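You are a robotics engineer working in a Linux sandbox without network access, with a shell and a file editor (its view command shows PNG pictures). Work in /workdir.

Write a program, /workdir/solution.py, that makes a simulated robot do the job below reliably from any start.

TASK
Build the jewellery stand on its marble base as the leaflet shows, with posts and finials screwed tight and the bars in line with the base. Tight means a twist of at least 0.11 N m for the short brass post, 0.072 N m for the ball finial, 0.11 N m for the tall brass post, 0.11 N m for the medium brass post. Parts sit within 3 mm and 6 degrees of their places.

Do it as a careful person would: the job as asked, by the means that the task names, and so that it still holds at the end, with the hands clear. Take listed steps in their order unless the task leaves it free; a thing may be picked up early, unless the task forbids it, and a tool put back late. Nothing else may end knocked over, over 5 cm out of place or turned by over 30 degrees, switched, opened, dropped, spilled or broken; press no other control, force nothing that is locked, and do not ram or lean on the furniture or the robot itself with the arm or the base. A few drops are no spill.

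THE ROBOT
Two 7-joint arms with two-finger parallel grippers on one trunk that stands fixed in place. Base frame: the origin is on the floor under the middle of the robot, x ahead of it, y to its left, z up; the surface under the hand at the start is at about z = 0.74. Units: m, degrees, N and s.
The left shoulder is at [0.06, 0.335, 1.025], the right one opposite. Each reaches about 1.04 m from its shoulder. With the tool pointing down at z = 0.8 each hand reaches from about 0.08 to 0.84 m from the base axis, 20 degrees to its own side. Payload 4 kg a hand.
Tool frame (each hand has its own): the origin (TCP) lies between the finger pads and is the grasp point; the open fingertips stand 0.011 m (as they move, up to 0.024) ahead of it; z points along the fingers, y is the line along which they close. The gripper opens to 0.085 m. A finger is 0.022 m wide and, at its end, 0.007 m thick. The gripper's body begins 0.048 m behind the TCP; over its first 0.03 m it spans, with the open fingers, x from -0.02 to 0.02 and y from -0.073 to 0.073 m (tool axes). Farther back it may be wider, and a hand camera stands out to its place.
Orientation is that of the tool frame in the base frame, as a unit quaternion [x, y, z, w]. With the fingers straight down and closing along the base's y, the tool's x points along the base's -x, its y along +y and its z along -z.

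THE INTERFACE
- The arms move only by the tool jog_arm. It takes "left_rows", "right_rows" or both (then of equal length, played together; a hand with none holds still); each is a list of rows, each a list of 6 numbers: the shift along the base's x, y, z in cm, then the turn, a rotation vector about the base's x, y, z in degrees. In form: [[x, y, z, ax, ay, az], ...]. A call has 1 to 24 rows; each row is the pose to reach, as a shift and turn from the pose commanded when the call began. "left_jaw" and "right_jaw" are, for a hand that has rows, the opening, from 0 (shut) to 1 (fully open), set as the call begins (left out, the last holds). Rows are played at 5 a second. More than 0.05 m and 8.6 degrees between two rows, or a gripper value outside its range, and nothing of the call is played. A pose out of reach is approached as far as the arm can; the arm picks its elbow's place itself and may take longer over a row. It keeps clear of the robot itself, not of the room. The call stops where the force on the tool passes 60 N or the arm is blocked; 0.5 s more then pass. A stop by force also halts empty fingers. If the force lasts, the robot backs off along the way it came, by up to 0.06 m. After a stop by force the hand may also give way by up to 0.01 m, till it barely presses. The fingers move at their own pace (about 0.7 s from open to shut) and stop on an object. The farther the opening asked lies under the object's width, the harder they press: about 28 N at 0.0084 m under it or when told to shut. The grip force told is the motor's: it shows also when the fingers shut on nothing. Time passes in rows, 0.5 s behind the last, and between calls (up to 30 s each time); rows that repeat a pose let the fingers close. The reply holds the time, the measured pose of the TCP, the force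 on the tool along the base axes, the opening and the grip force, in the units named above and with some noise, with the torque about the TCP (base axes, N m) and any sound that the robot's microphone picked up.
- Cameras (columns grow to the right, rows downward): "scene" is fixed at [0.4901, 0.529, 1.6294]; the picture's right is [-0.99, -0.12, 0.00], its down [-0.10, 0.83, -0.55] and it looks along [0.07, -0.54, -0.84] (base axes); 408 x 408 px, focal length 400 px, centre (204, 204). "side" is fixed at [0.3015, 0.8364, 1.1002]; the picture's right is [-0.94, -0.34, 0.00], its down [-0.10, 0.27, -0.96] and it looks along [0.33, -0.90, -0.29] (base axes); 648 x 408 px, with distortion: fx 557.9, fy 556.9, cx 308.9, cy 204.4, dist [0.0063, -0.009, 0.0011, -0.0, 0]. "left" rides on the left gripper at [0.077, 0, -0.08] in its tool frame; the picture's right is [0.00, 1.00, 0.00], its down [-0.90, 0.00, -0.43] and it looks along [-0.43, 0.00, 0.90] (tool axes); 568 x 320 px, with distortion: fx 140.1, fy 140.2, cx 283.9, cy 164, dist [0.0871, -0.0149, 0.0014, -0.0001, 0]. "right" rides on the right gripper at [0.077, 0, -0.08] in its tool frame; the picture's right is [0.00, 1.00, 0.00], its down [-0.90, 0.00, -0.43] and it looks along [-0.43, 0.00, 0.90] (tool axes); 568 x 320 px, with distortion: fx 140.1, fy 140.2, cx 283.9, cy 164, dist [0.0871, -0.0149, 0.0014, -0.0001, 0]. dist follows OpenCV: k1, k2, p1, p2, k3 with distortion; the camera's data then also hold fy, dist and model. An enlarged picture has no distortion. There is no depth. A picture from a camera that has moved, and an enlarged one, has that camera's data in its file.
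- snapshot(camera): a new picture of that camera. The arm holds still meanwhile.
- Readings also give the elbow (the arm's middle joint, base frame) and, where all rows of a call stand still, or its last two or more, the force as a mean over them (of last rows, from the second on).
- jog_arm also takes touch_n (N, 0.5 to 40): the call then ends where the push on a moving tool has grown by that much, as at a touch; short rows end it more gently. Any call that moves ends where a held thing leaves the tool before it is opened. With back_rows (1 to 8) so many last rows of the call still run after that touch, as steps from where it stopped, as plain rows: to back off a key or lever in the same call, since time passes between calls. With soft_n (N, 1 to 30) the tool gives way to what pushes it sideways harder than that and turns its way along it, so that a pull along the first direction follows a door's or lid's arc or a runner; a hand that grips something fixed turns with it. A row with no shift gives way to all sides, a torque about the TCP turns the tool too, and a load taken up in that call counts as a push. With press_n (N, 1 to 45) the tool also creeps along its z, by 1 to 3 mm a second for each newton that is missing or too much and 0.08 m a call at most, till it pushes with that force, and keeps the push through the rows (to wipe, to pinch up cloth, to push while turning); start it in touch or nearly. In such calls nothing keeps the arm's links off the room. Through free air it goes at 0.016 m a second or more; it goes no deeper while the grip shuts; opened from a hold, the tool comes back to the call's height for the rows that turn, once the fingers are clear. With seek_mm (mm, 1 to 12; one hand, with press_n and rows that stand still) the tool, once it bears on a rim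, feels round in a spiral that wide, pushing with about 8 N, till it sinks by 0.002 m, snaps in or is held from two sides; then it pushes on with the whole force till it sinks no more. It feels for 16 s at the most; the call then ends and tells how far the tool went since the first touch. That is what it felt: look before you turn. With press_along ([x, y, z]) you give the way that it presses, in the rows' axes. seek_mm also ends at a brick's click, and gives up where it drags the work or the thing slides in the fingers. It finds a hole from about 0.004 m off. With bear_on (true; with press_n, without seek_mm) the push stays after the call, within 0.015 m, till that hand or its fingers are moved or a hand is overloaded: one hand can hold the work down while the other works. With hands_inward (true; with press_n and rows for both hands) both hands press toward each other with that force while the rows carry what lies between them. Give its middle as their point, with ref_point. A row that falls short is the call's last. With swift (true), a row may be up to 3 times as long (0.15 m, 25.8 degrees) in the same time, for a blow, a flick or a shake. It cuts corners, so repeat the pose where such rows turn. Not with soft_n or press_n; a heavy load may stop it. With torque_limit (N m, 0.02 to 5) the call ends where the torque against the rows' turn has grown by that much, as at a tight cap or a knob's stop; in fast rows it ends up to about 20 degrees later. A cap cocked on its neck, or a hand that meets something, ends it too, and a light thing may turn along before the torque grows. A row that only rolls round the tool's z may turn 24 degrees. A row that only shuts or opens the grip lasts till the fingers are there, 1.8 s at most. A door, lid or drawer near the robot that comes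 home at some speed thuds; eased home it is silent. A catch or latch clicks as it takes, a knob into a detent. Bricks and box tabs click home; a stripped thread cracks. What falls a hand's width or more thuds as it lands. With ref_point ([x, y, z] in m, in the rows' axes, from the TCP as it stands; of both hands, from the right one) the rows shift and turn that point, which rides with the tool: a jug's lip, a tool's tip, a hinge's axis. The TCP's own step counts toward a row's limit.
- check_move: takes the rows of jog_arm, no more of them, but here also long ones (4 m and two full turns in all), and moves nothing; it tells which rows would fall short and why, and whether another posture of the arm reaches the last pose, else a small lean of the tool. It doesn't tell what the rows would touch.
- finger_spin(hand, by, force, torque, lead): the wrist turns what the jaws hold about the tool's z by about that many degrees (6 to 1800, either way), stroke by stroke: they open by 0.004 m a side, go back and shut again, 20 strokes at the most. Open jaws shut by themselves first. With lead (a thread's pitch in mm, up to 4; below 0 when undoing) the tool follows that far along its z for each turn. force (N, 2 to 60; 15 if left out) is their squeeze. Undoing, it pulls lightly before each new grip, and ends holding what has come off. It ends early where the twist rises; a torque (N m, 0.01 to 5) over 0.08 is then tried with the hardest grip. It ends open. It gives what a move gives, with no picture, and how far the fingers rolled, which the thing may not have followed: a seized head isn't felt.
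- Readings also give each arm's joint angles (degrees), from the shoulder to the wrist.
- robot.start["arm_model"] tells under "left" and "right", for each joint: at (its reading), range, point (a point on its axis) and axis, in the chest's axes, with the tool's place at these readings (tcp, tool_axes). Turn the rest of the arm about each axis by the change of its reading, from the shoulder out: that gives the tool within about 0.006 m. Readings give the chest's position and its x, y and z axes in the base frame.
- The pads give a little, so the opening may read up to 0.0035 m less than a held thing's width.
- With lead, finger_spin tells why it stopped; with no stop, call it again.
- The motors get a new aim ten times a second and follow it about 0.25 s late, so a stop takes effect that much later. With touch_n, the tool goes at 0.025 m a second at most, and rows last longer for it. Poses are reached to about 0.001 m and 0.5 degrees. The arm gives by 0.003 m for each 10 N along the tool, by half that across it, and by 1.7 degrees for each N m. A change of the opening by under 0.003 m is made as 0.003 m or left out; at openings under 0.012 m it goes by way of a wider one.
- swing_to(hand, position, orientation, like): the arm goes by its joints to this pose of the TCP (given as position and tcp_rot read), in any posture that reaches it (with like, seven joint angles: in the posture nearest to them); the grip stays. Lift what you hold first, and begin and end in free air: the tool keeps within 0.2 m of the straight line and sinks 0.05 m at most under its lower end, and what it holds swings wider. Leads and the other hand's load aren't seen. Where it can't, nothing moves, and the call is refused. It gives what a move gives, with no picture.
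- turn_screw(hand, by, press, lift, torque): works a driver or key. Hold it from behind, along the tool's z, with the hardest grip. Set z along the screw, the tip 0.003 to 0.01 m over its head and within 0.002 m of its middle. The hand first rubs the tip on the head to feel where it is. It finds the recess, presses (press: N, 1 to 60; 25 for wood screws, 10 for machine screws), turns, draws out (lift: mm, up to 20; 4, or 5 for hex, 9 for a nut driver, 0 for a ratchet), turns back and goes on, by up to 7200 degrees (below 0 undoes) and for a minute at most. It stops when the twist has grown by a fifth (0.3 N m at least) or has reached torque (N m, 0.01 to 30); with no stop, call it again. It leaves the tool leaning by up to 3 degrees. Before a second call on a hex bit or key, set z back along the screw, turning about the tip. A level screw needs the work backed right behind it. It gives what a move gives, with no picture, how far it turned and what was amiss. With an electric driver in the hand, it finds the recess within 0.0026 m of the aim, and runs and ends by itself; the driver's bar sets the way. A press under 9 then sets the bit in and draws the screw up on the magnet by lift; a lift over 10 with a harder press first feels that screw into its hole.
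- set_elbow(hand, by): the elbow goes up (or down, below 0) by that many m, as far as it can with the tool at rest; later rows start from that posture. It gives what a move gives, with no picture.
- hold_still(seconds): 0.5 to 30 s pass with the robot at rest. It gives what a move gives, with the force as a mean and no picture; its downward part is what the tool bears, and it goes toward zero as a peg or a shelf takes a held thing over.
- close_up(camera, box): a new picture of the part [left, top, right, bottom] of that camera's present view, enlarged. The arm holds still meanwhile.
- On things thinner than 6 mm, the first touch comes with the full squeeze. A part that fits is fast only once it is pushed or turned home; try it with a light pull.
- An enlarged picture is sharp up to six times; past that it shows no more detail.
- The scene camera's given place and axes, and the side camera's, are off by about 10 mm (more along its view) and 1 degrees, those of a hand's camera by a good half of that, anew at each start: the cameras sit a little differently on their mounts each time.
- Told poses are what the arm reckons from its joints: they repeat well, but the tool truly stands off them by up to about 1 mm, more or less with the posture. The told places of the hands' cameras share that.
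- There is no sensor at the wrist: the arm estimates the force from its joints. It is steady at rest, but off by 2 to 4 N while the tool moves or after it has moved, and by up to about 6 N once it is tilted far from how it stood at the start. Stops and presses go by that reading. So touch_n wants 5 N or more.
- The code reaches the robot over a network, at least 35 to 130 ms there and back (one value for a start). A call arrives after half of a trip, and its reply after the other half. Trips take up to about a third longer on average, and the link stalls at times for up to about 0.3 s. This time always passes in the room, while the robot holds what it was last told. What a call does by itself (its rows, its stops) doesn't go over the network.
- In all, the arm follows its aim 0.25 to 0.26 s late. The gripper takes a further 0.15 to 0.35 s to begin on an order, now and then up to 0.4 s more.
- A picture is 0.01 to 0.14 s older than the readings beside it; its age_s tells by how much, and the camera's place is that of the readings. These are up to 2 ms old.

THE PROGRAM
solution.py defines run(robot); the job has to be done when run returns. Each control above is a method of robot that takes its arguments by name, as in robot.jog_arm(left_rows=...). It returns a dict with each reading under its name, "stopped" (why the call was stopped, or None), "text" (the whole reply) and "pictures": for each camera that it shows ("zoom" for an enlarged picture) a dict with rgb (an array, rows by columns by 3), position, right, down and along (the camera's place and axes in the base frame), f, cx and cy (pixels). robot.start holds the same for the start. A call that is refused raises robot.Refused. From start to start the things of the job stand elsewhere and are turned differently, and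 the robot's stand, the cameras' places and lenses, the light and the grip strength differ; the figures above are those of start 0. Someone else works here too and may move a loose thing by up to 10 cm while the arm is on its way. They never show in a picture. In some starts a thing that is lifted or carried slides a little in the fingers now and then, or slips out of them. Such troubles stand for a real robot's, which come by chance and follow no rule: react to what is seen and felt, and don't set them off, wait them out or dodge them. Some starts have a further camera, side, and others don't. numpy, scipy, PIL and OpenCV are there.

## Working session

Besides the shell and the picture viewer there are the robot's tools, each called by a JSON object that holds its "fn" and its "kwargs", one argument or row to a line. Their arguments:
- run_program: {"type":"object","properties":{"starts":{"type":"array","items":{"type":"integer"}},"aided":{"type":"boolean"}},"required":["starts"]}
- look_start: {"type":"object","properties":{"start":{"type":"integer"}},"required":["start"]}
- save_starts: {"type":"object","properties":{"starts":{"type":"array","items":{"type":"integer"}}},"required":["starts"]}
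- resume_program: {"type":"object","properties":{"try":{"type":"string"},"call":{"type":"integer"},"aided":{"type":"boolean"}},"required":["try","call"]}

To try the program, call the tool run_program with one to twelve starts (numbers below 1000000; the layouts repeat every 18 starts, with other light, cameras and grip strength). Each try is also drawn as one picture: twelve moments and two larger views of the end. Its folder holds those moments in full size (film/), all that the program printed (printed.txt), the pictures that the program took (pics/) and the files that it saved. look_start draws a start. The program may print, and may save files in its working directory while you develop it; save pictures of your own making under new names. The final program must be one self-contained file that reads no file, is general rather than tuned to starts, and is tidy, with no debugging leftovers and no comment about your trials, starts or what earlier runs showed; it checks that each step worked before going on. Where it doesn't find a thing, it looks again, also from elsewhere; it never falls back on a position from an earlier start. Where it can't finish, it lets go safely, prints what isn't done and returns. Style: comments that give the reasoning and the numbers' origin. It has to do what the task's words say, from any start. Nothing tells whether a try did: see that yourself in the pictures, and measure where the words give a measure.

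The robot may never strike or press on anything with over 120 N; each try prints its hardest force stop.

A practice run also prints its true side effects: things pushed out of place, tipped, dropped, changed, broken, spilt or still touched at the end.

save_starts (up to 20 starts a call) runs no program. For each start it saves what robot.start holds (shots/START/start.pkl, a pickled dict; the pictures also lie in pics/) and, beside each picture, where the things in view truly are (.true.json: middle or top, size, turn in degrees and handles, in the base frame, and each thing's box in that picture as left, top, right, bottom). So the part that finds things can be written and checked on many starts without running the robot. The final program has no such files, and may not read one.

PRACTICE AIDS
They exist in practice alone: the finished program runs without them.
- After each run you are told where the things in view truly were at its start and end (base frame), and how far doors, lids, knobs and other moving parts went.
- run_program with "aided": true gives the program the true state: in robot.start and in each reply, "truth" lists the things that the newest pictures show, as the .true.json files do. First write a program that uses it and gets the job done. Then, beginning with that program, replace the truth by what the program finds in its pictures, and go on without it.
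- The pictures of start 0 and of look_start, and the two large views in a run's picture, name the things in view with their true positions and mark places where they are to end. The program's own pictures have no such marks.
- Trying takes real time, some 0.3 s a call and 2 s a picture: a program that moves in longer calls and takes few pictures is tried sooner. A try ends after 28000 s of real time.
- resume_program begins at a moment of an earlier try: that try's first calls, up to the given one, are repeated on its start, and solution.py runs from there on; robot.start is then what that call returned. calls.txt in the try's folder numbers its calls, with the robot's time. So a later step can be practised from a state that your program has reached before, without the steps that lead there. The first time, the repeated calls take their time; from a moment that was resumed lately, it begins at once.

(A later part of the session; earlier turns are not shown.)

```bash
cd /workdir && timeout 500 python dev/story.py runs/030_* 2>&1 | cut -c1-220 | head -190
```

```text
start108 bar@0.87: ~ F up F IN | bar@0.94: ~ F up F IN | bar@0.78: ~ F up F slip F up F IN | finial@0.87: ~ F(0>-14) lay F(-18>50) up F IN | finial@0.95: ~ F(15>23) lay F(26>-40) up F IN | finial@0.74: F IN | teal cone@0
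start109 bar@0.78: F IN | bar@0.86: ~ F | bar@0.80: ~ F up F IN | finial@0.74: F IN | finial@0.81: ~ MEET F(15>11) lay F(-30>40) up F IN | finial@0.74: F IN | pink cone@0.81: ~ NOHAND NOHAND NOHAND FAILED | teal cone@0.7
start110 bar@0.81: ~ F | bar@0.78: ~ F up NOHAND NOHAND FAILED | bar@0.90: F IN | finial@0.95: ~ MEET MEET F(15>2) lay F(-30>40) up F IN | finial@0.94: Trouble: not to be seen: finial. Trouble: not to be seen: finial. Tr
start111 bar@0.78: F up F IN | bar@0.82: F IN | bar@0.75: F IN | finial@0.74: F IN | finial@0.81: ~ MEET F(22>-43) slip slip FAILED | finial@0.94: ~ NOHAND NOHAND NOHAND FAILED | teal cone@0.86: ~ NOHAND NOHAND NOHAND FA
start112 bar@0.81: ~ F | bar@0.78: ~ F up NOHAND NOHAND FAILED | finial@0.90: ~ F(22>-40) up F IN | pink cone@0.79: ~ F lay F(-42>53) up F IN | teal cone@0.86: Trouble: not to be seen: teal cone. Trouble: not to be seen:
start113 bar@0.87: ~ F up F IN | bar@0.94: | bar@0.78: ~ F | cream cone@0.80: ~ F up F up NOHAND NOHAND FAILED | finial@0.87: F no up F | finial@0.87: ~ F(-15>-42) lay F(15>-30) lay F(-26>42) up F no up F | finial@0.87: 
start114 bar@0.87: F up F IN | bar@0.94: MEET ~ F up F IN | bar@0.83: F IN | finial@0.87: Trouble: not to be seen: finial. Trouble: not to be seen: finial. Trouble: not to be seen: finial. FAILED | finial@0.90: Trouble: 
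start115 bar@0.87: F IN | bar@0.75: F slip F IN | bar@0.90: F slip F IN | finial@0.87: Trouble: not to be seen: finial. Trouble: not to be seen: finial. Trouble: not to be seen: finial. FAILED | finial@0.95: F IN | finia
start116 bar@0.87: Trouble: not to be seen: bar. ~ F up F IN | bar@0.94: ~ NOHAND NOHAND NOHAND FAILED | bar@0.91: F IN | finial@0.74: F IN | finial@0.90: F IN | pink cone@0.79: ~ F lay F(-42>53) up F IN | teal cone@0.81
start117 bar@0.87: ~ NOHAND NOHAND NOHAND FAILED | bar@0.90: F IN | finial@0.92: ~ F(26>-40) up F IN | finial@0.94: ~ NOHAND NOHAND NOHAND FAILED | pink cone@0.79: ~ F(-38>57) up F IN | teal cone@0.90: ~ F lay F(-42>53) 
start118 bar@0.87: ~ Trouble: the bar cannot be got hold of. NOHAND NOHAND FAILED | bar@0.78: F IN | bar@0.90: F IN | finial@0.90: ~ slip F(22>-41) up F IN | finial@0.94: ~ F(15>17) lay F(34>-40) up F IN | pink cone@0.77
start119 bar@0.89: F IN | bar@0.75: F IN | bar@0.95: F up F IN | finial@0.87: F IN | finial@0.95: F IN | finial@0.94: ~ F(-15>-7) lay F(-22>41) up F IN | pink cone@0.79: F IN | teal cone@0.78: F IN | pot@0.77: F IN
```

```bash
cd /workdir && timeout 500 python dev/story.py runs/030_* 2>&1 | sed 's/Trouble: //g; s/not to be seen/NS/g' | fold -w 230
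```

```text
start108 bar@0.87: ~ F up F IN | bar@0.94: ~ F up F IN | bar@0.78: ~ F up F slip F up F IN | finial@0.87: ~ F(0>-14) lay F(-18>50) up F IN | finial@0.95: ~ F(15>23) lay F(26>-40) up F IN | finial@0.74: F IN | teal cone@0.79: F IN 
| cream cone@0.79: ~ F lay F(-42>53) up F IN | pot@0.78: WHERE
start109 bar@0.78: F IN | bar@0.86: ~ F | bar@0.80: ~ F up F IN | finial@0.74: F IN | finial@0.81: ~ MEET F(15>11) lay F(-30>40) up F IN | finial@0.74: F IN | pink cone@0.81: ~ NOHAND NOHAND NOHAND FAILED | teal cone@0.77: F IN | 
pot@0.83: F IN
start110 bar@0.81: ~ F | bar@0.78: ~ F up NOHAND NOHAND FAILED | bar@0.90: F IN | finial@0.95: ~ MEET MEET F(15>2) lay F(-30>40) up F IN | finial@0.94: NS: finial. NS: finial. NS: finial. FAILED | pink cone@0.81: F IN | cream cone
@0.78: ~ F lay F(-42>53) slip SHORT F lay F(-42>53) up F IN | pot@0.85: ~ F(22>-20) up F IN
start111 bar@0.78: F up F IN | bar@0.82: F IN | bar@0.75: F IN | finial@0.74: F IN | finial@0.81: ~ MEET F(22>-43) slip slip FAILED | finial@0.94: ~ NOHAND NOHAND NOHAND FAILED | teal cone@0.86: ~ NOHAND NOHAND NOHAND FAILED | cre
am cone@0.74: F IN | pot@0.81: F IN
start112 bar@0.81: ~ F | bar@0.78: ~ F up NOHAND NOHAND FAILED | finial@0.90: ~ F(22>-40) up F IN | pink cone@0.79: ~ F lay F(-42>53) up F IN | teal cone@0.86: NS: teal cone. NS: teal cone. NS: teal cone. FAILED | pot@0.78: F IN
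start113 bar@0.87: ~ F up F IN | bar@0.94: | bar@0.78: ~ F | cream cone@0.80: ~ F up F up NOHAND NOHAND FAILED | finial@0.87: F no up F | finial@0.87: ~ F(-15>-42) lay F(15>-30) lay F(-26>42) up F no up F | finial@0.87: ~ MEET FAI
LED | teal cone@0.77: ~ F lay F(-38>57) up F IN | pot@0.78:
start114 bar@0.87: F up F IN | bar@0.94: MEET ~ F up F IN | bar@0.83: F IN | finial@0.87: NS: finial. NS: finial. NS: finial. FAILED | finial@0.90: NS: finial, finial. NS: finial, finial. NS: finial, finial. FAILED | finial@0.87: 
F IN | teal cone@0.81: ~ F lay F(-42>53) up F IN | cream cone@0.81: ~ NOHAND NOHAND NOHAND FAILED | pot@0.77: NS: finial, finial, pot ~ WHERE NS: finial, finial, pot FAILED
start115 bar@0.87: F IN | bar@0.75: F slip F IN | bar@0.90: F slip F IN | finial@0.87: NS: finial. NS: finial. NS: finial. FAILED | finial@0.95: F IN | finial@0.94: ~ MEET NS: finial, finial. NS: finial, finial. FAILED | cream con
e@0.81: SHORT FAILED | pot@0.85: F SHORT up F IN
start116 bar@0.87: NS: bar. ~ F up F IN | bar@0.94: ~ NOHAND NOHAND NOHAND FAILED | bar@0.91: F IN | finial@0.74: F IN | finial@0.90: F IN | pink cone@0.79: ~ F lay F(-42>53) up F IN | teal cone@0.81: ~ F(-12>5) lay F(-42>53) up F
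 IN | pot@0.78: F IN
start117 bar@0.87: ~ NOHAND NOHAND NOHAND FAILED | bar@0.90: F IN | finial@0.92: ~ F(26>-40) up F IN | finial@0.94: ~ NOHAND NOHAND NOHAND FAILED | pink cone@0.79: ~ F(-38>57) up F IN | teal cone@0.90: ~ F lay F(-42>53) up F IN | 
pot@0.78: F IN
start118 bar@0.87: ~ the bar cannot be got hold of. NOHAND NOHAND FAILED | bar@0.78: F IN | bar@0.90: F IN | finial@0.90: ~ slip F(22>-41) up F IN | finial@0.94: ~ F(15>17) lay F(34>-40) up F IN | pink cone@0.77: ~ F lay F(-42>53)
 up F slip NOHAND NOHAND FAILED | teal cone@0.81: ~ NOHAND NOHAND NOHAND FAILED | pot@0.77: WHERE WHERE ~ WHERE FAILED
start119 bar@0.89: F IN | bar@0.75: F IN | bar@0.95: F up F IN | finial@0.87: F IN | finial@0.95: F IN | finial@0.94: ~ F(-15>-7) lay F(-22>41) up F IN | pink cone@0.79: F IN | teal cone@0.78: F IN | pot@0.77: F IN
```

```bash
cd /workdir && cat src/p0_head.py src/p1_things.py
```

```text
"""Builds the jewellery stand with two arms and their hand cameras.

The cameras are calibrated on the marble's veins, and the parts are found by colour and outline.
Each part is looked at closely, picked up, set on its seat by sight and feel, and looked at again.
Posts and finials are turned home in strokes and proved tight with a torque stop. When a step goes
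wrong, the hands are freed, everything is found anew, and the step is tried again.
"""
from contextlib import suppress
from functools import partial
from itertools import product

import cv2
import numpy as np
from scipy import ndimage
from scipy.spatial import ConvexHull
from scipy.spatial.transform import Rotation

MM = 0.001
UP = np.array([0.0, 0.0, 1.0])
DOWN = np.diag([-1.0, 1.0, -1.0])  # the tool's axes with the fingers straight down
TABLE = 0.74  # its height, as the task gives it
CHANCE = np.random.default_rng(0)  # varies the views and grips of a step that keeps failing


class Trouble(Exception):
    """A step did not work; the message says what was seen or felt."""


def turned(axes, degrees):
    return Rotation.from_euler(axes, degrees, degrees=True).as_matrix()


def length(vectors):
    return np.linalg.norm(vectors, axis=-1)


def unit(vectors):
    return vectors / length(vectors)[..., None]


def azimuth(vectors):
    return np.degrees(np.arctan2(vectors[..., 1], vectors[..., 0]))


def wrapped(degrees, period=360):
    return (degrees + period / 2) % period - period / 2


def grid(centre, half, step):
    """Points over a level rectangle; rows run along x and columns along y."""
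    x, y = (middle + np.arange(-reach, reach + step / 2, step) for middle, reach in zip(centre, half))
    return np.stack(np.broadcast_arrays(x[:, None], y, centre[2]), -1)


# ---------------------------------------------------------------------------------------------
# The things. Their sizes are those of the kit, in mm; their places come from the pictures alone.
# ---------------------------------------------------------------------------------------------

def lathe(*profile, y=0):
    """The corners of a round, convex piece with these (radius, height) pairs."""
    around = turned("z", np.arange(0, 360, 11.25)[:, None])[:, :, 0]
    return np.vstack([radius * around + [0, y, height] for radius, height in profile]) * MM


def block(x, y, z):
    """The corners of a box with these (from, to) pairs."""
    return np.array(list(product(x, y, z))) * MM


def edge_points(hull):
    """Points along the creases of a convex hull, at most 4 mm apart."""
    for face, neighbours, plane in zip(hull.simplices, hull.neighbors, hull.equations):
        for corner, neighbour in enumerate(neighbours):
            if plane[:3] @ hull.equations[neighbour, :3] < 0.999:
                a, b = hull.points[np.delete(face, corner)]
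                yield np.linspace(a, b, int(length(b - a) / (4 * MM)) + 2)


class Shape:
    """A form of convex pieces, with its origin in the middle of its underside and z up.

    trim: pieces of another colour than the rest.  lying: its tilts at rest on its side, or leaning on something.
    width: where it is gripped.  tips: the least height of the fingertips over its underside.
    waist: the least height of the pads' point of contact.  bite: that point's way from the tips.
    balance: where along its axis it is gripped when it lies.  thread: its turns, of 1 mm each.
    """

    def __init__(self, *pieces, trim=(), lying=(), width=0, tips=2, waist=0, bite=14, balance=13, thread=0):
        self.pieces, self.trim, self.lying, self.thread = pieces, trim, lying, thread
        self.width, self.tips, self.waist, self.bite, self.balance = MM * np.r_[width, tips, waist, bite, balance]
        hulls = [ConvexHull(piece) for piece in (*pieces, *trim)]
        self.planes = [np.unique(hull.equations.round(6), axis=0) for hull in hulls]
        points = np.vstack([run for hull in hulls for run in edge_points(hull)])
        self.cloud = points[np.unique((points / (4 * MM)).round(), axis=0, return_index=True)[1]]
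        self.corners = np.vstack([*pieces, *trim])
        self.low, self.high = self.corners.min(0), self.corners.max(0)
        self.middle, self.height = (self.low + self.high) / 2, self.high[2]

    def gap(self, points, pieces=None):
        """How far points lie outside the form, or its first few pieces; below zero inside."""
        return np.min([(points @ planes[:, :3].T + planes[:, 3]).max(-1) for planes in self.planes[:pieces]], 0)


def post_shape(shaft):
    """A shaft with a spigot on top, for the bar and the finial."""
    return Shape(lathe((8, 0), (8, shaft - 1), (7, shaft)), lathe((3, shaft), (3, shaft + 20), (2, shaft + 21)),
                 lying=(90,), width=16, waist=shaft - 12, balance=shaft / 2, thread=3)


def tray_shape(x, y, *rails):
    """Only a tray's rim and rails can be in the way; they stand 11 mm over the table."""
    return Shape(*(block((side * x, side * (x - 3)), (-y, y), (0, 11)) for side in (-1, 1)),
                 *(block((-x, x), (side * y, side * (y - 3)), (0, 11)) for side in (-1, 1)),
                 *(block((-125, -5), (rail - 3, rail + 3), (0, 11)) for rail in rails))


BALL = [(11 * np.sin(angle), 13 - 11 * np.cos(angle)) for angle in np.linspace(0.5, 3.1, 12)]
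COLLAR = Shape(lathe((16, 0), (16, 8.5), (14.5, 10)), lying=(40,), width=32, balance=5)
POSTS = {"short": post_shape(60), "tall": post_shape(130), "medium": post_shape(95)}  # the leaflet's order
BAR = Shape(block((-9, 9), (-49, 49), (0, 14)), trim=[lathe((3, 14), (3, 20), y=y) for y in (-43, 43)],
            lying=(90, 165), width=18, balance=7)
FINIAL = Shape(lathe(*BALL), lathe((8, 0), (8, 5)), lying=(76.6,), width=22, waist=13, bite=10, thread=6)
CONE = Shape(lathe((13, 0), (13, 18), (3.5, 55), (2, 56)), lying=(104.4,), width=26, tips=2.5)
CONE_COLOURS = "pink", "teal", "cream"  # the leaflet's order
POT = Shape(lathe((24, 0), (24, 26)), lying=(90, 40), width=48, tips=10)
LID = Shape(lathe((23.5, 6), (23.5, 10)), lathe((19, 0), (19, 6)), trim=[lathe((7, 10), (7, 26))], width=14, tips=12)
LID_PLUG = 6 * MM  # how deep the lid sits in the pot
STUD = Shape(lathe((3, 0.5), (3, 16), (2, 17)))
TRAY_PIN = Shape(lathe((2.5, 0), (2.5, 7)))  # posts and finials come standing on these
PEG = Shape(lathe((3, 0), (3, 13), (2, 14)))
RING = Shape(lathe((28.5, 0), (28.5, 7)))  # the pot's place
SPIGOT = 21 * MM  # its length
SPIGOT_END = Shape(lathe((3, 0), (3, 6), (2, 7)))  # what shows of a post above its bar
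MARBLE = Shape(block((-70, 70), (-135, 135), (-20, 0)))
TRAYS = {"blue": tray_shape(125, 95), "dark": tray_shape(150, 95, -35, 35)}
# The leaflet is an A3 board that leans back by 30 degrees on a wedge.
LEAFLET = Shape(np.vstack([block((0, 150), (-210, 210), (0,)), block((150,), (-210, 210), (260,))]))

# On the marble, from its middle (x away from the robot, y to the left), from left to right.
STUDS = np.array([[39, 107.5, 0], [39, 0, 0], [39, -107.5, 0]]) * MM
PEGS = np.array([[-39, 105.4, 0], [-39, 58.1, 0], [-39, 10.8, 0]]) * MM
RING_PLACE = np.array([-39, -80.5, 0]) * MM
TRAY_FLOOR, TRAY_RAILS, MARBLE_TOP = TABLE + np.array([5, 11, 20]) * MM  # the bars come lying on the rails


class Thing:
    """A shape at a place: foot is the middle of its underside, turn holds its axes."""

    def __init__(self, name, shape, colour, foot=None, turn=np.eye(3)):
        self.name, self.shape, self.colour, self.foot, self.turn = name, shape, colour, foot, turn
        self.real = self  # what a copy stands for

    def at(self, foot, turn):
        copy = Thing(self.name, self.shape, self.colour, foot, turn)
        copy.real = self.real
        return copy

    def copy(self):
        return self.at(self.foot, self.turn)

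    def is_like(self, other):
        return self.shape is other.shape and self.colour == other.colour

    def placed(self, points):
        return points @ self.turn.T + self.foot

    def gap(self, points):
        return self.shape.gap((points - self.foot) @ self.turn)

    @property
    def middle(self):
        return self.placed(self.shape.middle)

    @property
    def cloud(self):
        return self.placed(self.shape.cloud)

    @property
    def bottom(self):
        return self.placed(self.shape.corners)[:, 2].min()

    @property
    def top(self):
        return self.placed(self.shape.corners)[:, 2].max()

    @property
    def upright(self):
        return self.turn[2, 2] > 0.9  # within 26 degrees

    @property
    def yaw(self):
        return azimuth(self.turn[:, 1]) - 90

    def resting(self, turn, point):
        """The thing turned so, with its point of balance over a point and its bottom level with that."""
        thing = self.at(point - turn[:, 2] * self.shape.balance, turn)
        return thing.at(thing.foot + UP * (point[2] - thing.bottom), turn)

    @property
    def ground(self):
        """The point under its point of balance, level with its bottom."""
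        return np.r_[self.placed(UP * self.shape.balance)[:2], self.bottom]

    def hulls(self):
        return [self.placed(piece) for piece in (*self.shape.pieces, *self.shape.trim)]
```

```bash
cd /workdir && sed -n 1,390p src/p4_job.py
```

```text
# ---------------------------------------------------------------------------------------------
# Gripping
# ---------------------------------------------------------------------------------------------

PLAY = 10 * MM  # the fingers open by this much more than a part's width; the parts lie close together
FIRST_TURN = 45  # degrees by which a thread is started before the part is let go


def upright_tilt(axis):
    """The hand's tilt that stands a held part's axis, given in the tool's frame, upright."""
    return np.degrees(np.arctan2(axis[0], -axis[2]))


def hovering(pose, thing, width):
    """The pose, raised till the fingertips are well above the thing."""
    return raised(pose, max(thing.top + 0.017 - (hand_boxes(width)[0] @ frames(pose)[2]).min() - pose[2], 0.02))


class Grip:
    """A way to hold a part: the hand's tilt, its shift along a bar or along a part that lies, and how deep it bites.

    For a part that lies, also: the hand's yaw against the part's axis (flip), its roll round that
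    axis, and whether the part is then to be stood up or only laid elsewhere.
    """

    def __init__(self, part, tilt=0, shift=0, shallow=False, flip=0, roll=0, stand=False):
        def drop(tilt):
            """How far the pad's lowest corner, 11 mm from its middle line, is below the point of contact."""
            return self.bite * np.cos(np.radians(tilt)) + 11 * MM * abs(np.sin(np.radians(tilt)))

        self.part, self.tilt, self.shift, self.flip, self.roll, shape = part, tilt, shift, flip, roll, part.shape
        self.width, self.last_tilt, self.slack, self.stand = shape.width, tilt, 0, stand
        self.bite = 4 * MM if shallow else shape.bite
        if not part.upright:
            lowest = drop(tilt) + (shape.width / 2 + 12 * MM) * abs(np.sin(np.radians(roll)))
            self.bite -= max(lowest + 1.5 * MM - shape.width / 2, 0) / np.cos(np.radians(tilt))
            needed = upright_tilt(part.turn[:, 2] @ turned("ZY", [self.yaws(part)[0], tilt]) @ DOWN)
            # A squat part rights itself from a few degrees, which spares the hand as much of its tilt.
            spared = np.sign(needed) * np.clip(abs(needed) - 40, 0, 9 * (shape.height < 2.5 * shape.width))
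            self.slack = spared if stand else upright_tilt(turned("ZY", [-flip, shape.lying[0]])[:, 2] @ DOWN)
            self.last_tilt = needed - self.slack
        axial = shift * (shape in POSTS.values())
        tips = shape.tips + 6.5 * MM * (shallow and part.upright)  # that clears the rails in a tray
        self.height = max(shape.waist if part.upright else shape.balance + axial, tips + drop(self.last_tilt))
        self.contact = UP * (fingertip(shape.width) - self.bite) + (shift - axial) * turned("y", -tilt)[:, 0]
        if shape in POSTS.values():  # it touches along a line, which runs deeper into a slanting pad
            self.bite += 5.5 * MM * abs(np.tan(np.radians(tilt)))

    def yaws(self, thing):
        """The yaws that hold the part when it is posed like this thing: a bar across, a round thing any way."""
        if not thing.upright:
            return azimuth(thing.turn[:, 2]) + self.flip + np.array([-360, 0, 360])
        return wrapped(thing.yaw, 180) + np.arange(-90, 451, 180) if thing.shape is BAR else np.arange(-90, 451, 15)

    def picking(self, yaws):
        """The poses that hold the part where it is."""
        poses = holding(self.part.placed(UP * self.height), yaws, self.tilt, self.contact)
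        return swung(poses, self.part.turn[:, 2] * np.radians(self.roll), self.contact)

    def placing(self, seat, yaws):
        """The poses that hold the part at a seat."""
        return holding(seat.placed(UP * self.height), yaws, self.last_tilt, self.contact)

    def is_sound(self):
        """Whether the pads lie well over the part's middle line, and the part stays off the palm and the camera."""
        pose, shape = self.picking(self.yaws(self.part))[0], self.part.shape
        palm = box_gap((self.part.cloud - pose[:3]) @ frames(pose), hand_boxes(shape.width)[-5:]).min()
        beside = (self.height - shape.height) * abs(np.sin(np.radians(self.last_tilt)))
        return self.bite > 2 * MM and beside < 4 * MM and palm > 5 * MM and abs(self.last_tilt) < 85

    def cost(self):
        """What the grip is charged in clearance: 0.2 mm for a degree or a mm of shift, and more for a shallow bite."""
        slant = max(abs(self.last_tilt) - 55, 0) if self.stand else abs(self.tilt) + abs(self.roll)
        return 0.2 * (slant * MM + abs(self.shift)) + 3 * max(5 * MM - self.bite, 0)


class TippingGrip(Grip):
    """A hold on the top 6 mm of a bar that lies on its side, 18 mm high and 14 wide; flip is 90 or -90.

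    The bar is set down on an edge, leaning by 45 degrees. From 38 on, it falls onto its underside.
    """

    def __init__(self, part, tilt, shift, flip):
        super().__init__(part, tilt, shift, flip=flip)
        along, across, down = turned("y", -tilt).T
        self.width, self.bite, self.height, self.last_tilt = 14 * MM, 6 * MM, 7 * MM, tilt
        self.contact = UP * fingertip(self.width) + down * (3 + 11 * abs(down[0])) * MM + along * shift
        self.underside = across * np.sign(flip)
        self.edge = self.contact + down * 9 * MM + self.underside * 7 * MM

    def placing(self, seat, yaws):
        poses = holding(seat.foot, yaws, self.tilt, self.edge + self.underside * 9 * MM)
        return swung(poses, np.cross(UP, frames(poses) @ self.underside) * np.radians(45), self.edge)


def grips_for(part, seat):
    """The grips to consider, best first; the odder ones only serve to get a part out of a cramped place."""
    shape, along, depths = part.shape, np.zeros(1), (False, True)
    if shape is BAR:  # held far out, it would pivot where it meets its post
        along = np.array([0, -10, 10, -20, 20] + [-32, 32, -45, 45] * int(seat.bottom < MARBLE_TOP)) * MM
    elif shape in POSTS.values() and not part.upright:
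        along = np.array([0, -2, 2, -4, 4]) / 7 * shape.balance
    elif not part.upright and not seat.upright:
        along = np.array([0, -5, 5]) * MM
    if part.upright:
        most = 30 if seat.bottom > TABLE + MM else 48
        grips = [Grip(part, *way) for way in product(range(-most, most + 1, 6), along, depths[:1 + (shape is BAR)])]
    elif shape is BAR:  # one on its back cannot be leaned far enough
        ways = product(range(-32, 33, 8), along, (90, -90)) if seat.upright and part.turn[2, 2] > -0.7 else ()
        grips = [TippingGrip(part, *way) for way in ways]
    elif seat.upright:
        grips = [Grip(part, *way, stand=True) for way in product(range(-42, 63, 4), along[::2], [False], (0, 180))]
    elif shape is FINIAL:  # a ball can be taken from any side
        grips = [Grip(part, *way) for way in product(range(-30, 31, 15), along, depths, range(0, 360, 20))]
    else:
        grips = [Grip(part, *way) for way in product(range(-36, 37, 12), along, depths, (0, 180), range(-16, 17, 8))]
    return sorted(filter(Grip.is_sound, grips), key=Grip.cost)


def turning(part, yaws):
    """The poses that hold a mounted part to turn it; a finial is taken higher, so that the fingers clear its bar."""
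    return raised(Grip(part).picking(yaws), 4 * MM * (part.shape is FINIAL))


def room_for(hand, poses, room, width):
    """For each pose, the clearance on the way down to it; below zero if the arm cannot keep its attitude there."""
    gaps = np.full(len(poses), -1.0)
    within = np.minimum(hand.reach(poses), hand.reach(raised(poses, SPIGOT + 5 * MM))) > 4 * MM
    if within.any():
        way = [hand.eased(raised(poses[within], lift)) for lift in (0, 0.02, 0.045)]
        gaps[within] = np.min([room.clearance(level, width) for level in way], 0)
    return gaps


# ---------------------------------------------------------------------------------------------
# The job
# ---------------------------------------------------------------------------------------------

ATTEMPTS = 10  # at each step


def three(name, shape, colour):
    return [Thing(name, shape, colour) for _ in range(3)]


class Job:
    """What is known of the things, and the work on them. Lists of parts run from left to right as they are to end."""

    def __init__(self, robot):
        self.robot, self.hands = robot, [Hand(robot, side) for side in ("left", "right")]
        # The last two arise where a picture leaves a fit nothing to go on.
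        self.setbacks = Trouble, robot.Refused, ValueError, cv2.error
        self.collars, self.bars = three("collar", COLLAR, "brass"), three("bar", BAR, "walnut")
        self.posts = [Thing(f"{size} post", shape, "brass") for size, shape in POSTS.items()]
        self.finials = three("finial", FINIAL, "brass")
        self.cones = [Thing(f"{colour} cone", CONE, colour) for colour in CONE_COLOURS]
        self.pot, self.lid = Thing("pot", POT, "pink"), Thing("lid", LID, "pink")
        self.parts = [*self.collars, *self.posts, *self.bars, *self.finials, *self.cones, self.pot, self.lid]
        self.studs, self.pegs = three("stud", STUD, "brass"), three("peg", PEG, "brass")
        self.ring, self.marble = Thing("ring", RING, "brass"), Thing("marble", MARBLE, "white")
        self.fixtures, self.tray_pins, self.mounted, self.tight, self.calibrated = [], [], [], set(), False
        self.variety = 0  # once a step has failed twice, chance has a say in the choice of views and grips
        self.held = self.origin = None  # the part in a hand, and the pose in which that hand took it
        self.sighted = None  # how that part last seemed to sit in the hand
        self.due = None  # the part that is being mounted, and its seat

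    def things(self, *but):
        """What is known to stand in the room."""
        known = [self.marble, *self.fixtures, *self.tray_pins, *self.studs, *self.pegs, self.ring, *self.parts]
        but = [self.held, *(thing.real for thing in but)]
        return [thing for thing in known if thing.foot is not None and thing not in but]

    def travel(self, hand, goal):
        """Takes a hand to a pose, once the other one has made way."""
        room = Room(self.things())
        for other in self.hands:
            if other is not hand and not other.parked:
                other.travel(other.parking, room)
        hand.right_shoulder(room)
        hand.travel(goal, room)

    # --- Looking

    def overview(self, again):
        """Views of the table from above the tallest post, in two rows; looking again, from other places too."""
        # The hand's x and tilt, and the x looked at; together they take in what the arms can reach of the table.
        rows = [(0.63, 12, 0.72), (0.5, 20, 0.62)] + [(0.42, 0, 0.46)] * again
        views = []
        for hand in self.hands:
            sides = np.array([0.45, 0.27, 0.09]) + 0.05 * again * np.array([2, 1, -1])
            for index, (x, tilt, aim) in enumerate(rows):
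                for y in hand.sign * sides[::-1 if index % 2 else 1]:
                    self.travel(hand, np.array([x, y, 1.0, 180, tilt, 0]))
                    views.append(hand.view([aim, y, TABLE], 1.8))
        return views

    def calibrate(self, hand, overview):
        """Finds how the hand's camera sits, from the overview and from close views of the marble from all round."""
        aim = self.marble.foot + 0.05 * unit((hand.shoulder - self.marble.foot) * [1, 1, 0])
        views = []
        for twist, height, tilt in zip(range(45, 316, 45), (20, 18, 24, 20, 24, 18, 22), (-15, 0, 0, 20, 0, 0, 0)):
            sight = np.array([-0.3, 0, 1]) * height / 100  # a line of sight that passes the fingers
            self.travel(hand, holding(aim, azimuth(aim - hand.shoulder) + twist, tilt, hand.mount_place + sight))
            views.append(hand.view(aim, 3))
        if not calibrate(hand.camera, views + [view for view in overview if view.camera is hand.camera], self.marble):
            raise Trouble(f"the {hand.side} camera's views of the marble do not agree")
        return views

    def move_marble(self, found):
        """Takes the marble's new place, and moves what it bears along with it."""
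        turn = found.turn @ self.marble.turn.T
        for part in self.mounted:
            part.foot, part.turn = found.foot + turn @ (part.foot - self.marble.foot), turn @ part.turn
        self.marble.foot, self.marble.turn = found.foot, found.turn
        for pin, place in zip([*self.studs, *self.pegs, self.ring], [*STUDS, *PEGS, RING_PLACE]):
            pin.foot = found.placed(place)

    def settle_marble(self, views, least):
        """Checks the marble's place by the brass on it, and takes over a change of at least this much."""
        built = [*self.studs, *self.pegs, self.ring, *self.mounted]
        pieces = [(hull - self.marble.foot) @ self.marble.turn
                  for thing in built if thing.colour == "brass" for hull in thing.hulls()]
        brass = Thing("brass", Shape(*pieces), "brass", self.marble.foot, self.marble.turn)
        confirmed, shown = fit(brass, views, shifts([4 * MM, 0, 0], [0, 4 * MM, 0]) + turns(0.03 * UP),
                               [thing for thing in built if thing.colour != "brass"], (9, 6, 4, 2, 1))
        if share(confirmed, shown) < CONFIRMED:
            return False
        if length(brass.placed(STUDS) - self.marble.placed(STUDS)).max() > least:
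            self.move_marble(brass)
        return True

    def place_marble(self, views):
        """Finds the marble, unless it is where it was: by its outline to 8 mm, and then by its brass."""
        if self.calibrated and self.settle_marble(views, 2.5 * MM):
            return
        found = find_marble(views)
        if not found:
            raise Trouble("the marble base is not to be seen")
        self.move_marble(found)
        if not self.calibrated:
            close = [view for hand in self.hands[::-1] for view in self.calibrate(hand, views)]
            self.move_marble(find_marble(views) or found)
            views, self.calibrated = close, True
        if not self.settle_marble(views, 0):
            raise Trouble("the marble's pins are not to be seen")

    def place_parts(self, views, again):
        """Finds the loose parts. Of like parts, each is taken to be the one nearest to where it last was."""
        lost = [part for part in self.parts if part not in self.mounted]
        built = [*self.studs, *self.pegs, self.ring, *self.mounted]
        due, seat = self.due or (None, None)
        # What shows at the seat of the part that is due is judged last, as a part standing on that seat.
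        seats = [seat] if seat and not again else []
        found = find_parts(views, lost, built + seats, [self.marble, *self.fixtures])
        # The kit lies in order: brass from left to right, and the bars from near to far.
        found.sort(key=lambda thing: thing.foot[0] if thing.shape is BAR else -thing.foot[1])
        pairs = [(part, thing) for part, thing in product(lost, found) if part.is_like(thing)]
        pairs.sort(key=lambda pair: 1 if pair[0].foot is None else length(pair[0].foot - pair[1].foot))
        for part, thing in pairs:
            if part in lost and thing in found:
                part.foot, part.turn = thing.foot, thing.turn
                lost.remove(part)
                found.remove(thing)
        # If that has led to trouble twice, the seat is first searched from elsewhere for a part that leans there.
        if due in lost and (again or not self.variety):
            if share(*fit(seat.copy(), views, shifts(*2 * MM * np.eye(3)), built)) > CONFIRMED:
                due.foot, due.turn = seat.foot, seat.turn
                lost.remove(due)
        # A part that was seen before and is not due yet may be hidden for now; it is looked at when its turn comes.
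        if any(not again or part is due or part.foot is None for part in lost):
            raise Trouble("not to be seen: " + ", ".join(part.name for part in lost))
        if not self.tray_pins:
            self.tray_pins = [Thing("pin", TRAY_PIN, "dark", part.foot) for part in self.posts + self.finials]

    def survey(self):
        """Finds everything anew; what is missed is looked for again from other places."""
        views = []
        for again in (False, True):
            views += self.overview(again)
            try:
                self.place_marble(views)
                self.fixtures = find_fixtures(views, self.marble)
                return self.place_parts(views, again)
            except Trouble:
                if again:
                    raise

    def close_views(self, hand, thing, near, points):
        """Two views of a thing's points from near a pose, where the arm has the error that it will work with."""
        views = []
        for pose in hand.lookouts(thing, near, Room(self.things()), self.variety):
            self.travel(hand, pose)
            views.append(hand.view(points))
        return views

    def look_at(self, hand, thing, near, *but, loose=False):
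        """Refines a thing's place from close by."""
        views = self.close_views(hand, thing, near, thing.cloud)
        seen, confirmed, shown = refine(thing, views, self.things(thing, self.marble, *self.tray_pins, *but), loose)
        if share(confirmed, shown) < CONFIRMED or (confirmed < CONFIRMED / 2 * shown).any():
            raise Trouble(f"the {thing.name} is not where it was expected")
        # Heights are seen to 2 mm only, so the known one is kept unless it is clearly wrong.
        rise = seen.bottom - thing.bottom
        thing.foot, thing.turn = seen.foot - UP * rise * (abs(rise) < 3 * MM), seen.turn

    def look_at_load(self, hand):
        """The load as it seems to sit in the tool's frame, if it shows clearly.

        Flat pads let it slide and pivot only in their plane.
        """
        seen, (x, y, z) = hand.carried(), hand.axes.T
        view = hand.view(seen.cloud, past_load=False)
        ways = shifts(2 * MM * x, 0.5 * MM * y, 2 * MM * z) + turns(0.05 * y)
        confirmed, shown = fit(seen, [view], ways, self.things(self.marble, *self.tray_pins))
        return hand.as_load(seen) if confirmed[0] > 0.88 * max(shown[0], 80) else None

    def follow_load(self, hand):
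        """Takes over a slide in the fingers. One view tells a change to 2 mm, and a place less well."""
        before, now = self.sighted, self.look_at_load(hand)
        if before and now and length(slid := (now.foot - before.foot) * [1, 0, 1]) > 2.5 * MM:
            hand.load = hand.load.at(hand.load.foot + slid, now.turn @ before.turn.T @ hand.load.turn)
            self.sighted = now

    # --- Handling

    def plan(self, part, seat):
        """The hand, the grip, and the yaws at the part and at its seat that leave the most room, if any will do."""
        rooms = [Room(self.things(part), floor) for floor in np.minimum([part.bottom, seat.bottom], MARBLE_TOP)]
        width, best = part.shape.width + PLAY, (-np.inf,)
        for grip, hand in product(grips_for(part, seat), self.hands):
            cost = grip.cost() + self.variety * CHANCE.uniform(0, 4 * MM)
            cost += 2 * MM * (hand.sign * (part.foot - self.marble.foot)[1] < 0)  # the hand from the other side
            if best[0] >= ROOMY - cost - MM:
                continue
            here, there = grip.yaws(part), grip.yaws(seat)
            picking = room_for(hand, grip.picking(here), rooms[0], width)
            placing = room_for(hand, grip.placing(seat, there), rooms[1], width) if picking.max() > TIGHT else 0 * there
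            if part.shape.thread and seat.bottom > MARBLE_TOP:  # it has to be turned there, too
                placing = np.min([np.roll(placing, shift) for shift in range(FIRST_TURN // 15 + 1)], 0)
            gaps = np.minimum(picking[:, None], placing)
            sweep = np.abs(here[:, None] - there) + np.abs(here[:, None] - hand.pose[3]) / 2
            sweep = sweep + self.variety * CHANCE.uniform(0, 400, sweep.shape)
            # The tighter end counts most; 200 degrees of turning weigh as much as a mm of clearance.
            worth = gaps + 0.1 * (picking[:, None] + placing - 2 * ROOMY) - cost - sweep / 200 * MM
            worth[gaps <= TIGHT] = -np.inf
            pick, place = np.unravel_index(worth.argmax(), worth.shape)
            best = max(best, (worth.max(), hand, grip, here[pick], there[place]), key=lambda plan: plan[0])
        return best[1:]

    def pick_up(self, hand, grip, yaw):
        """Grips a part, checks its width, notes how it sits in the fingers, and lifts it off its pin."""
        part = grip.part
        pose = grip.picking(min(grip.yaws(part), key=lambda each: abs(each - yaw)))
        self.travel(hand, hovering(pose, part, hand.width))
        hand.go(raised(pose, 4 * MM), touch_n=TOUCH)
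        hand.go(pose)
        hand.open_to(0)
        if not hand.grips(grip.width):
            raise Trouble(f"the fingers did not meet the {part.name}")
        self.held, self.origin, hand.load = part, pose, hand.as_load(part)
        # The fingers have drawn the part to their middle.
        hand.load.foot = hand.load.foot - [0, hand.load.placed(UP * grip.height)[1], 0]
        self.sighted = self.look_at_load(hand)
        hand.go(raised(pose, 0.03), 0.015)

    def lower(self, hand, seat, yaw, slack=0):
        """The pose that has the load at a seat."""
        return holding(seat.foot, yaw, upright_tilt(hand.load.turn[:, 2]) - slack, hand.load.foot)

    def let_go(self, hand, place):
        """Leaves the load at a place, and lifts the fingers clear of it."""
        part, self.held, hand.load = self.held, None, None
        part.foot, part.turn = place.foot, place.turn
        hand.open_to(hand.width + PLAY)
        if abs(hand.pose[5]) > 30:  # leaning so far, the hand has a finger under the part
            hand.go(hand.pose - np.r_[0.02 * hand.axes[:, 2], 0, 0, 0], 0.01)
        hand.go(hovering(hand.pose, part, hand.width), 0.02)

    def set_down(self, hand, pose, place):
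        """Lowers the load onto a level place, which this pose brings it to."""
        self.travel(hand, raised(pose, 0.03))
        for _ in range(2):
            if hand.pose[2] > pose[2] + 2 * MM:
                hand.move(raised(pose, -3 * MM), touch_n=TOUCH)
        self.let_go(hand, place)

    def free_spots(self, part, turn):
        """The part, turned so, on the freest few places before the marble, where both hands reach."""
        points = grid(self.marble.foot * [1, 1, 0] + [-0.14, 0, TABLE], (0.02, 0.16), 0.02).reshape(-1, 3)
        spots = [part.resting(turn, point) for point in points]
```

```bash
cd /workdir && sed -n 391,760p src/p4_job.py
```

```text
        low = np.array([spot.cloud[::5] * [1, 1, 0] for spot in spots]) + UP * (TABLE + 5 * MM)
        free = np.min([thing.gap(low).min(1) for thing in self.things(part)], 0).clip(max=0.07)
        order = np.argsort(0.1 * length(points - part.foot) - free)
        return [spots[index] for index in order if free[index] > 0.025][::6]

    def put_away(self, hand):
        """Sets the load on a free spot, as it stood or lay when it was taken; for want of one, where it was."""
        part, room = self.held, Room(self.things(), TABLE)
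        for spot in self.free_spots(part, part.turn):
            pose = self.origin + np.r_[spot.foot - part.foot, 0, 0, 0]
            if room_for(hand, pose[None], room, part.shape.width + PLAY)[0] > TIGHT:
                return self.set_down(hand, pose, spot)
        return self.set_down(hand, self.origin, part)

    def way_up(self, part):
        """A free spot on which the part can be stood, if there is one."""
        turn = turned("z", 0 if part.upright else 90)  # a hand that tips a bar over can only lean sideways
        return next((spot for spot in self.free_spots(part, turn)[:3] if self.plan(part, spot)), None)

    def stopover(self, part):
        """A free spot for a fresh grip on a part: standing if possible, else lying so that it can be stood up."""
        # A post falls over if it is stood up 7 degrees out of true, so it is first laid where nothing can prop it.
        nearest = min(thing.gap(part.cloud).min() for thing in self.things(part))
        propped = nearest < 6 * MM or part.bottom > TABLE + 2 * MM
        if (part.upright or not (propped and part in self.posts)) and (spot := self.way_up(part)):
            return spot
        for heading in () if part.upright else (90, -90, 135, -135, 45, -45, 0, 180):
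            for spot in self.free_spots(part, turned("ZY", [heading, part.shape.lying[0]]))[:2]:
                if self.plan(part, spot) and self.way_up(spot):
                    return spot
        return None

    def has_moved(self, hand, part, pose):
        """Looks at a loose part from above a pose; true if it is so far off that a plan has to be made anew."""
        before = part.cloud
        self.look_at(hand, part, hovering(pose, part, hand.width), loose=True)
        return length(part.cloud - before).max() > 6 * MM

    def take(self, part, goal, set_down=True):
        """Picks a part up for a goal, unless it has moved; returns the hand and its yaw for the goal."""
        hand, grip, yaw, last_yaw = self.plan(part, goal)
        hand.open_to(part.shape.width + PLAY)
        if self.has_moved(hand, part, grip.picking(yaw)):
            return None
        self.pick_up(hand, grip, yaw)
        if isinstance(grip, TippingGrip):
            self.set_down(hand, grip.placing(goal, last_yaw), goal)
        elif set_down:
            self.set_down(hand, self.lower(hand, goal, last_yaw, grip.slack), goal)
        return hand, last_yaw

    def make_room(self, part):
        """Takes away the nearest loose neighbour of a part that no hand can take, if a close look bears that out."""
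        if self.has_moved(self.hands[int(part.foot[1] < 0)], part, holding(part.middle, 180, 0, 0 * UP)):
            return
        gaps = {other: other.gap(part.cloud).min() for other in self.parts if other not in (part, *self.mounted)}
        for other in sorted(gaps, key=gaps.get):
            if gaps[other] < 0.06 and (spot := self.way_up(other)):
                self.take(other, spot)
                return
        raise Trouble(f"no hand can take the {part.name} from where it is")

    def fetch(self, part, seat=None):
        """Takes a part up for a seat, by way of free spots if need be, and returns the hand and its yaw for the seat.

        Without a seat, the part is only stood up.
        """
        for _ in range(10):
            if part.upright and not seat:
                return None
            if part.upright and self.plan(part, seat):
                if taken := self.take(part, seat, set_down=False):
                    return taken
            elif spot := self.stopover(part):
                self.take(part, spot)
            else:
                self.make_room(part)
        raise Trouble(f"the {part.name} cannot be got hold of")

    def thread_holds(self, hand, yaw):
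        """Starts the load's thread and tries it with a light pull; the marble would lift at 14 N."""
        hand.jog(hand.rows(self.lower(hand, hand.carried(), yaw - np.linspace(0, FIRST_TURN, 7)[1:])))
        level = hand.pose[2]
        hand.move(raised(hand.pose, 3.5 * MM), touch_n=TOUCH)
        return hand.pose[2] - level < 1.7 * MM

    def seat(self, part, onto, rise):
        """The part as it comes to rest on another thing, which is this far below it once any thread is turned home."""
        return part.at(onto.foot + UP * (rise + part.shape.thread * MM), self.marble.turn)

    def insert(self, hand, onto, rise, yaw):
        """Lowers the load onto a pin or into a ring, by sight and then by feel. Returns whether it belongs there."""
        def short():
            return hand.carried().foot[2] - seat.foot[2]

        part, seat = self.held, self.seat(self.held, onto, rise)
        there = [thing for thing in self.things(self.marble) if length((thing.foot - seat.foot)[:2]) < 0.01]
        entry = max(thing.top for thing in there) - seat.foot[2]
        for attempt in range(4):
            self.look_at(hand, onto, raised(self.lower(hand, seat, yaw), entry + 0.015), *self.posts)
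            seat = self.seat(part, onto, rise)
            self.travel(hand, raised(self.lower(hand, seat, yaw), entry + 0.015))
            self.follow_load(hand)
            pose = self.lower(hand, seat, yaw)
            hand.go(raised(pose, entry + 5 * MM), touch_n=TOUCH)
            for _ in range(2):  # the force reading can mimic a touch
                if not hand.move(raised(pose, -5 * MM), touch_n=TOUCH) or short() < 1.5 * MM:
                    break
            # A part that is halfway down its pin is on it; a thread is known by its hold alone.
            if attempt and short() > (-2.5 * MM if part.shape.thread else entry / 2):
                hand.jog([[0] * 6] * 3, press_n=10, seek_mm=5, press_along=[0, 0, -1])
            too_deep = short() < -2.5 * MM
            if self.thread_holds(hand, yaw) if part.shape.thread else short() < entry / 2:
                return True
            hand.go(raised(hand.pose, entry + 0.015 - short()), 0.02)
            if too_deep and part.shape is FINIAL:
                return False
        raise Trouble(f"the {part.name} does not go onto the {onto.name}")

    def sits(self, part, seat):
        """Whether the part, as last seen, is at its seat. Its pin leaves it 1.5 mm of play; the rest is for the eye."""
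        return part.upright and length(part.foot - seat.foot) < 4 * MM

    def mount(self, part, onto, rise=0):
        """Brings a part to its seat. Returns False, with the part put away, if its thread does not take there."""
        if part in self.mounted:
            return True
        self.due = part, self.seat(part, onto, rise)
        if self.sits(*self.due):
            hand = self.hands[int(part.foot[1] < 0)]
            near = hovering(holding(part.foot, 180, 0, 0 * UP), part, hand.width)
        else:
            hand, yaw = self.fetch(*self.due)
            if not self.insert(hand, onto, rise, yaw):
                self.put_away(hand)
                return False
            self.let_go(hand, self.seat(part, onto, rise))
            near = hand.pose
        self.look_at(hand, part, near)
        if not self.sits(part, self.seat(part, onto, rise)):
            raise Trouble(f"the {part.name} does not sit on the {onto.name}")
        self.mounted.append(part)
        self.due = None
        return True

    # --- Screwing

    def stroke_for(self, part, level):
        """The hand that can turn a part down to a level by the longest strokes, and the yaws between which it can."""
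        room, yaws, found = Room(self.things(part), MARBLE_TOP), np.arange(-90, 451, 5), []
        poses = raised(turning(part, yaws), level - part.foot[2])
        # A ball can be turned with the hand leaning by 3 degrees, which adds 15 mm of reach; a post cannot.
        gain = 15 * MM * (part.shape is FINIAL)
        for hand in self.hands:
            free = hand.reach(raised(poses, part.shape.thread * MM)) > 3 * MM - gain
            free &= hand.reach(hand.eased(poses)) > 0
            for lift in (0, 0.02, 0.045):
                free[free] = room.clearance(hand.eased(raised(poses, lift))[free], part.shape.width + PLAY) > 6 * MM
            for arc in ndimage.find_objects(ndimage.label(free)[0]):
                first, last = yaws[arc][[-1, 0]]
                found.append((first - last + 30 * (not hand.parked), hand, first, last))
        if not found or max(found, key=lambda arc: arc[0])[0] < 90:
            raise Trouble(f"no hand has room to turn the {part.name}")
        return max(found, key=lambda arc: arc[0])[1:]

    def straddle(self, hand, part, yaw):
        """Sets the open fingers round a mounted part, on its axis."""
        width = part.shape.width + PLAY
        hand.open_to(width)
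        self.look_at(hand, part, hovering(turning(part, yaw), part, width))
        pose = turning(part, yaw)
        self.travel(hand, hovering(pose, part, width))
        hand.go(raised(pose, 4 * MM), touch_n=TOUCH)
        hand.go(pose)
        return pose

    def is_tight(self, hand, torques, **options):
        """Twists what the fingers straddle; true once it resists with one of these torques."""
        start = hand.pose.copy()
        for torque in torques:
            stopped = hand.read(self.robot.finger_spin(hand=hand.side, by=40, lead=1.0, torque=torque, **options))
            hand.go(start)
            if stopped and "torque asked" in stopped:
                return True
        return False

    def screw(self, part, level, torques, **options):
        """Turns a part down its thread in strokes, as far as it is still above a level, and proves it tight."""
        hand, first, last = self.stroke_for(part, level)
        pose = self.straddle(hand, part, first)
        degrees = round(360 * (part.foot[2] - level) / MM)
        for _ in range(6):
            strokes = int(np.ceil(degrees / (first - last)))
            for _ in range(strokes):
                hand.open_to(0)
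                if not hand.grips(part.shape.width):
                    raise Trouble(f"the fingers did not meet the {part.name}")
                sink = np.clip(part.foot[2] - level, 0, degrees / strokes / 360 * MM)
                hand.roll(-degrees / strokes, sink)
                pose, part.foot = raised(pose, -sink), part.foot - UP * sink
                hand.open_to(part.shape.width + PLAY)
                hand.roll(max(first - hand.pose[3] - 8, 1))  # the rest of the way back also centres the hand again
                hand.go(pose)
            if self.is_tight(hand, torques, **options):
                self.tight.add(part)
                return hand.go(hovering(pose, part, hand.width), 0.02)
            degrees = 120  # the pads have slipped
        raise Trouble(f"the {part.name} does not come tight")

    def look_at_bar(self, bar, finial):
        """Finds by how many degrees a mounted bar is out of line with the marble."""
        hand, yaw, _ = self.stroke_for(finial, finial.foot[2])
        near, fits = hovering(turning(finial, yaw), finial, hand.width), []
        views = self.close_views(hand, bar, near, bar.placed(lathe((55, 0), (55, 20))))
        for yaw in range(-80, 90, 16):
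            seen = bar.at(bar.foot, turned("z", self.marble.yaw + yaw))
            counts = fit(seen, views, shifts(*MM * np.eye(3)) + turns(0.2 * UP), self.things(bar, self.marble))
            fits.append((share(*counts), seen.turn))
        best, turn = max(fits, key=lambda each: each[0])
        if best < CONFIRMED:
            raise Trouble("the bar is not to be seen on its post")
        bar.turn = turn
        return wrapped(bar.yaw - self.marble.yaw, 180)

    def turn_bar(self, bar, skew):
        """Pinches a bar beside its finial, so that the pads turn it to this many degrees from the marble's line."""
        width, room, found = 0.07, Room(self.things(bar), MARBLE_TOP), []
        aim = bar.at(bar.foot, turned("z", self.marble.yaw + skew))
        for hand, side, tilt in product(self.hands, (-1, 1), (0, -8, 8, -16, 16)):
            grip = Grip(aim, tilt, side * 26 * MM)
            poses = grip.picking(grip.yaws(aim))
            found += [(gap - 3 * MM * hand.parked - 0.2 * MM * abs(tilt), hand, pose)
                      for gap, pose in zip(room_for(hand, poses, room, width), poses) if gap > TIGHT]
        if not found:
            raise Trouble("no hand has room to turn the bar")
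        _, hand, pose = max(found, key=lambda way: way[0])
        hand.open_to(width)
        self.travel(hand, raised(pose, 0.06))
        hand.go(pose, touch_n=TOUCH)
        hand.open_to(BAR.width - 2 * MM)
        hand.open_to(BAR.width + PLAY)
        bar.turn = aim.turn
        hand.go(raised(pose, 0.06), 0.02)

    # --- The leaflet's steps

    def fit_post(self, post, collar):
        self.mount(post, collar, COLLAR.height)
        # 0.11 N m is asked for; on the smooth shaft the pads slip at about 0.15.
        self.screw(post, collar.top, (0.135, 0.118))

    def fit_bar(self, bar, post):
        self.mount(bar, post, post.shape.height - SPIGOT)

    def fit_finial(self, index):
        """The finials look alike; they are tried in the order in which they came."""
        post = self.posts[index]
        end = Thing("post's end", SPIGOT_END, "brass", post.foot + UP * (post.shape.height - SPIGOT_END.height))
        # A finial whose thread does not take on this post is put back, and the next loose one is tried.
        loose = [place for place, finial in enumerate(self.finials) if finial not in self.mounted]
        for _ in self.finials:
            if self.mount(self.finials[index], end):
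                return self.secure(index)
            for place, other in zip(loose, loose[1:]):
                self.finials[place], self.finials[other] = self.finials[other], self.finials[place]
        raise Trouble(f"no finial's thread takes on the {post.name}")

    def secure(self, index):
        """Tightening a finial drags its bar round, and turning that back loosens the finial: both, till both hold."""
        post, bar, finial, lead = self.posts[index], self.bars[index], self.finials[index], 0
        for again in range(6):
            if finial not in self.tight:
                # 0.072 N m is asked for; on the ball the pads slip at about 0.2.
                self.screw(finial, post.top - SPIGOT_END.height, (0.15, 0.15, 0.1), force=60)
            skew = self.look_at_bar(bar, finial)
            if abs(skew) < 3:  # half of what the task allows
                return
            # A finial that comes loose with its bar drags it anew, over the 14 to 22 degrees in which
            # it goes from touching to tight; the bar is then set back past the line by that much.
            lead = np.clip(lead - skew, 14, 22) if again and skew < 0 else 0
            self.tight.discard(finial)
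            self.turn_bar(bar, lead)
        raise Trouble(f"the bar on the {post.name} does not stay in line")

    def stand_up(self):
        """Parts that lie are stood up first, while no post is in the way of a slanting hand."""
        for part in self.parts:
            self.fetch(part)

    def steps(self):
        """The leaflet's steps in their order, each with its name."""
        sides = ("left", "middle", "right")
        # A lower post goes first, so that the hand's camera can sweep over it.
        rising = np.argsort([post.shape.height for post in self.posts])
        yield "finding the parts and standing them up", self.stand_up
        for side, collar, stud in zip(sides, self.collars, self.studs):
            yield f"the {side} collar", partial(self.mount, collar, stud)
        for index in rising:
            yield f"the {self.posts[index].name}, tight", partial(self.fit_post, self.posts[index], self.collars[index])
        for side, bar, post in zip(sides, self.bars, self.posts):
            yield f"the {side} bar", partial(self.fit_bar, bar, post)
        for index in rising:
            yield f"the {sides[index]} finial, tight and with its bar in line", partial(self.fit_finial, index)
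        for cone, peg in zip(self.cones, self.pegs):
            yield f"the {cone.name}", partial(self.mount, cone, peg)
        yield "the pot", partial(self.mount, self.pot, self.ring)
        yield "the lid", partial(self.mount, self.lid, self.pot, POT.height - LID_PLUG)
        for index in (2, 1, 0):
            yield f"the last check of the {sides[index]} bar", partial(self.secure, index)
        yield "taking the hands away", self.park

    def park(self):
        for hand in self.hands:
            self.travel(hand, hand.parking)

    def free_hands(self):
        """After a trouble: puts a load away, opens the fingers and lifts them."""
        for hand in self.hands:
            if hand.load:
                level = hand.pose[2]
                hand.move(raised(hand.pose, 0.025), touch_n=10)
                if hand.pose[2] > level + 5 * MM:  # else a thread has taken it
                    with suppress(Trouble):
                        self.put_away(hand)
            if hand.load:  # it is left on whatever is under it
                hand.move(raised(hand.pose, TABLE - hand.carried().bottom), touch_n=TOUCH)
                self.let_go(hand, hand.carried())
            elif not hand.parked:
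                if hand.width < 0.08:
                    hand.open_to(hand.width + PLAY)
                hand.move(raised(hand.pose, 0.04), 0.02)
        self.held = None

    def do(self, step):
        """Does a step; after a trouble it frees the hands, finds everything anew and tries again."""
        for attempt in range(ATTEMPTS):
            self.variety = int(attempt > 1)
            try:
                if attempt:
                    self.free_hands()
                if attempt or not self.calibrated:
                    self.survey()
                step()
                return True
            except self.setbacks as trouble:
                print(f"Trouble: {trouble}.")
        return False


def run(robot):
    job = Job(robot)
    steps = list(job.steps())
    while steps and job.do(steps[0][1]):
        steps.pop(0)
    if not steps:
        print("The stand is built.")
        return
    print("Not done: " + "; ".join(name for name, _ in steps) + ".")
    for leave in (job.free_hands, job.park):
        with suppress(*job.setbacks):
            leave()
```

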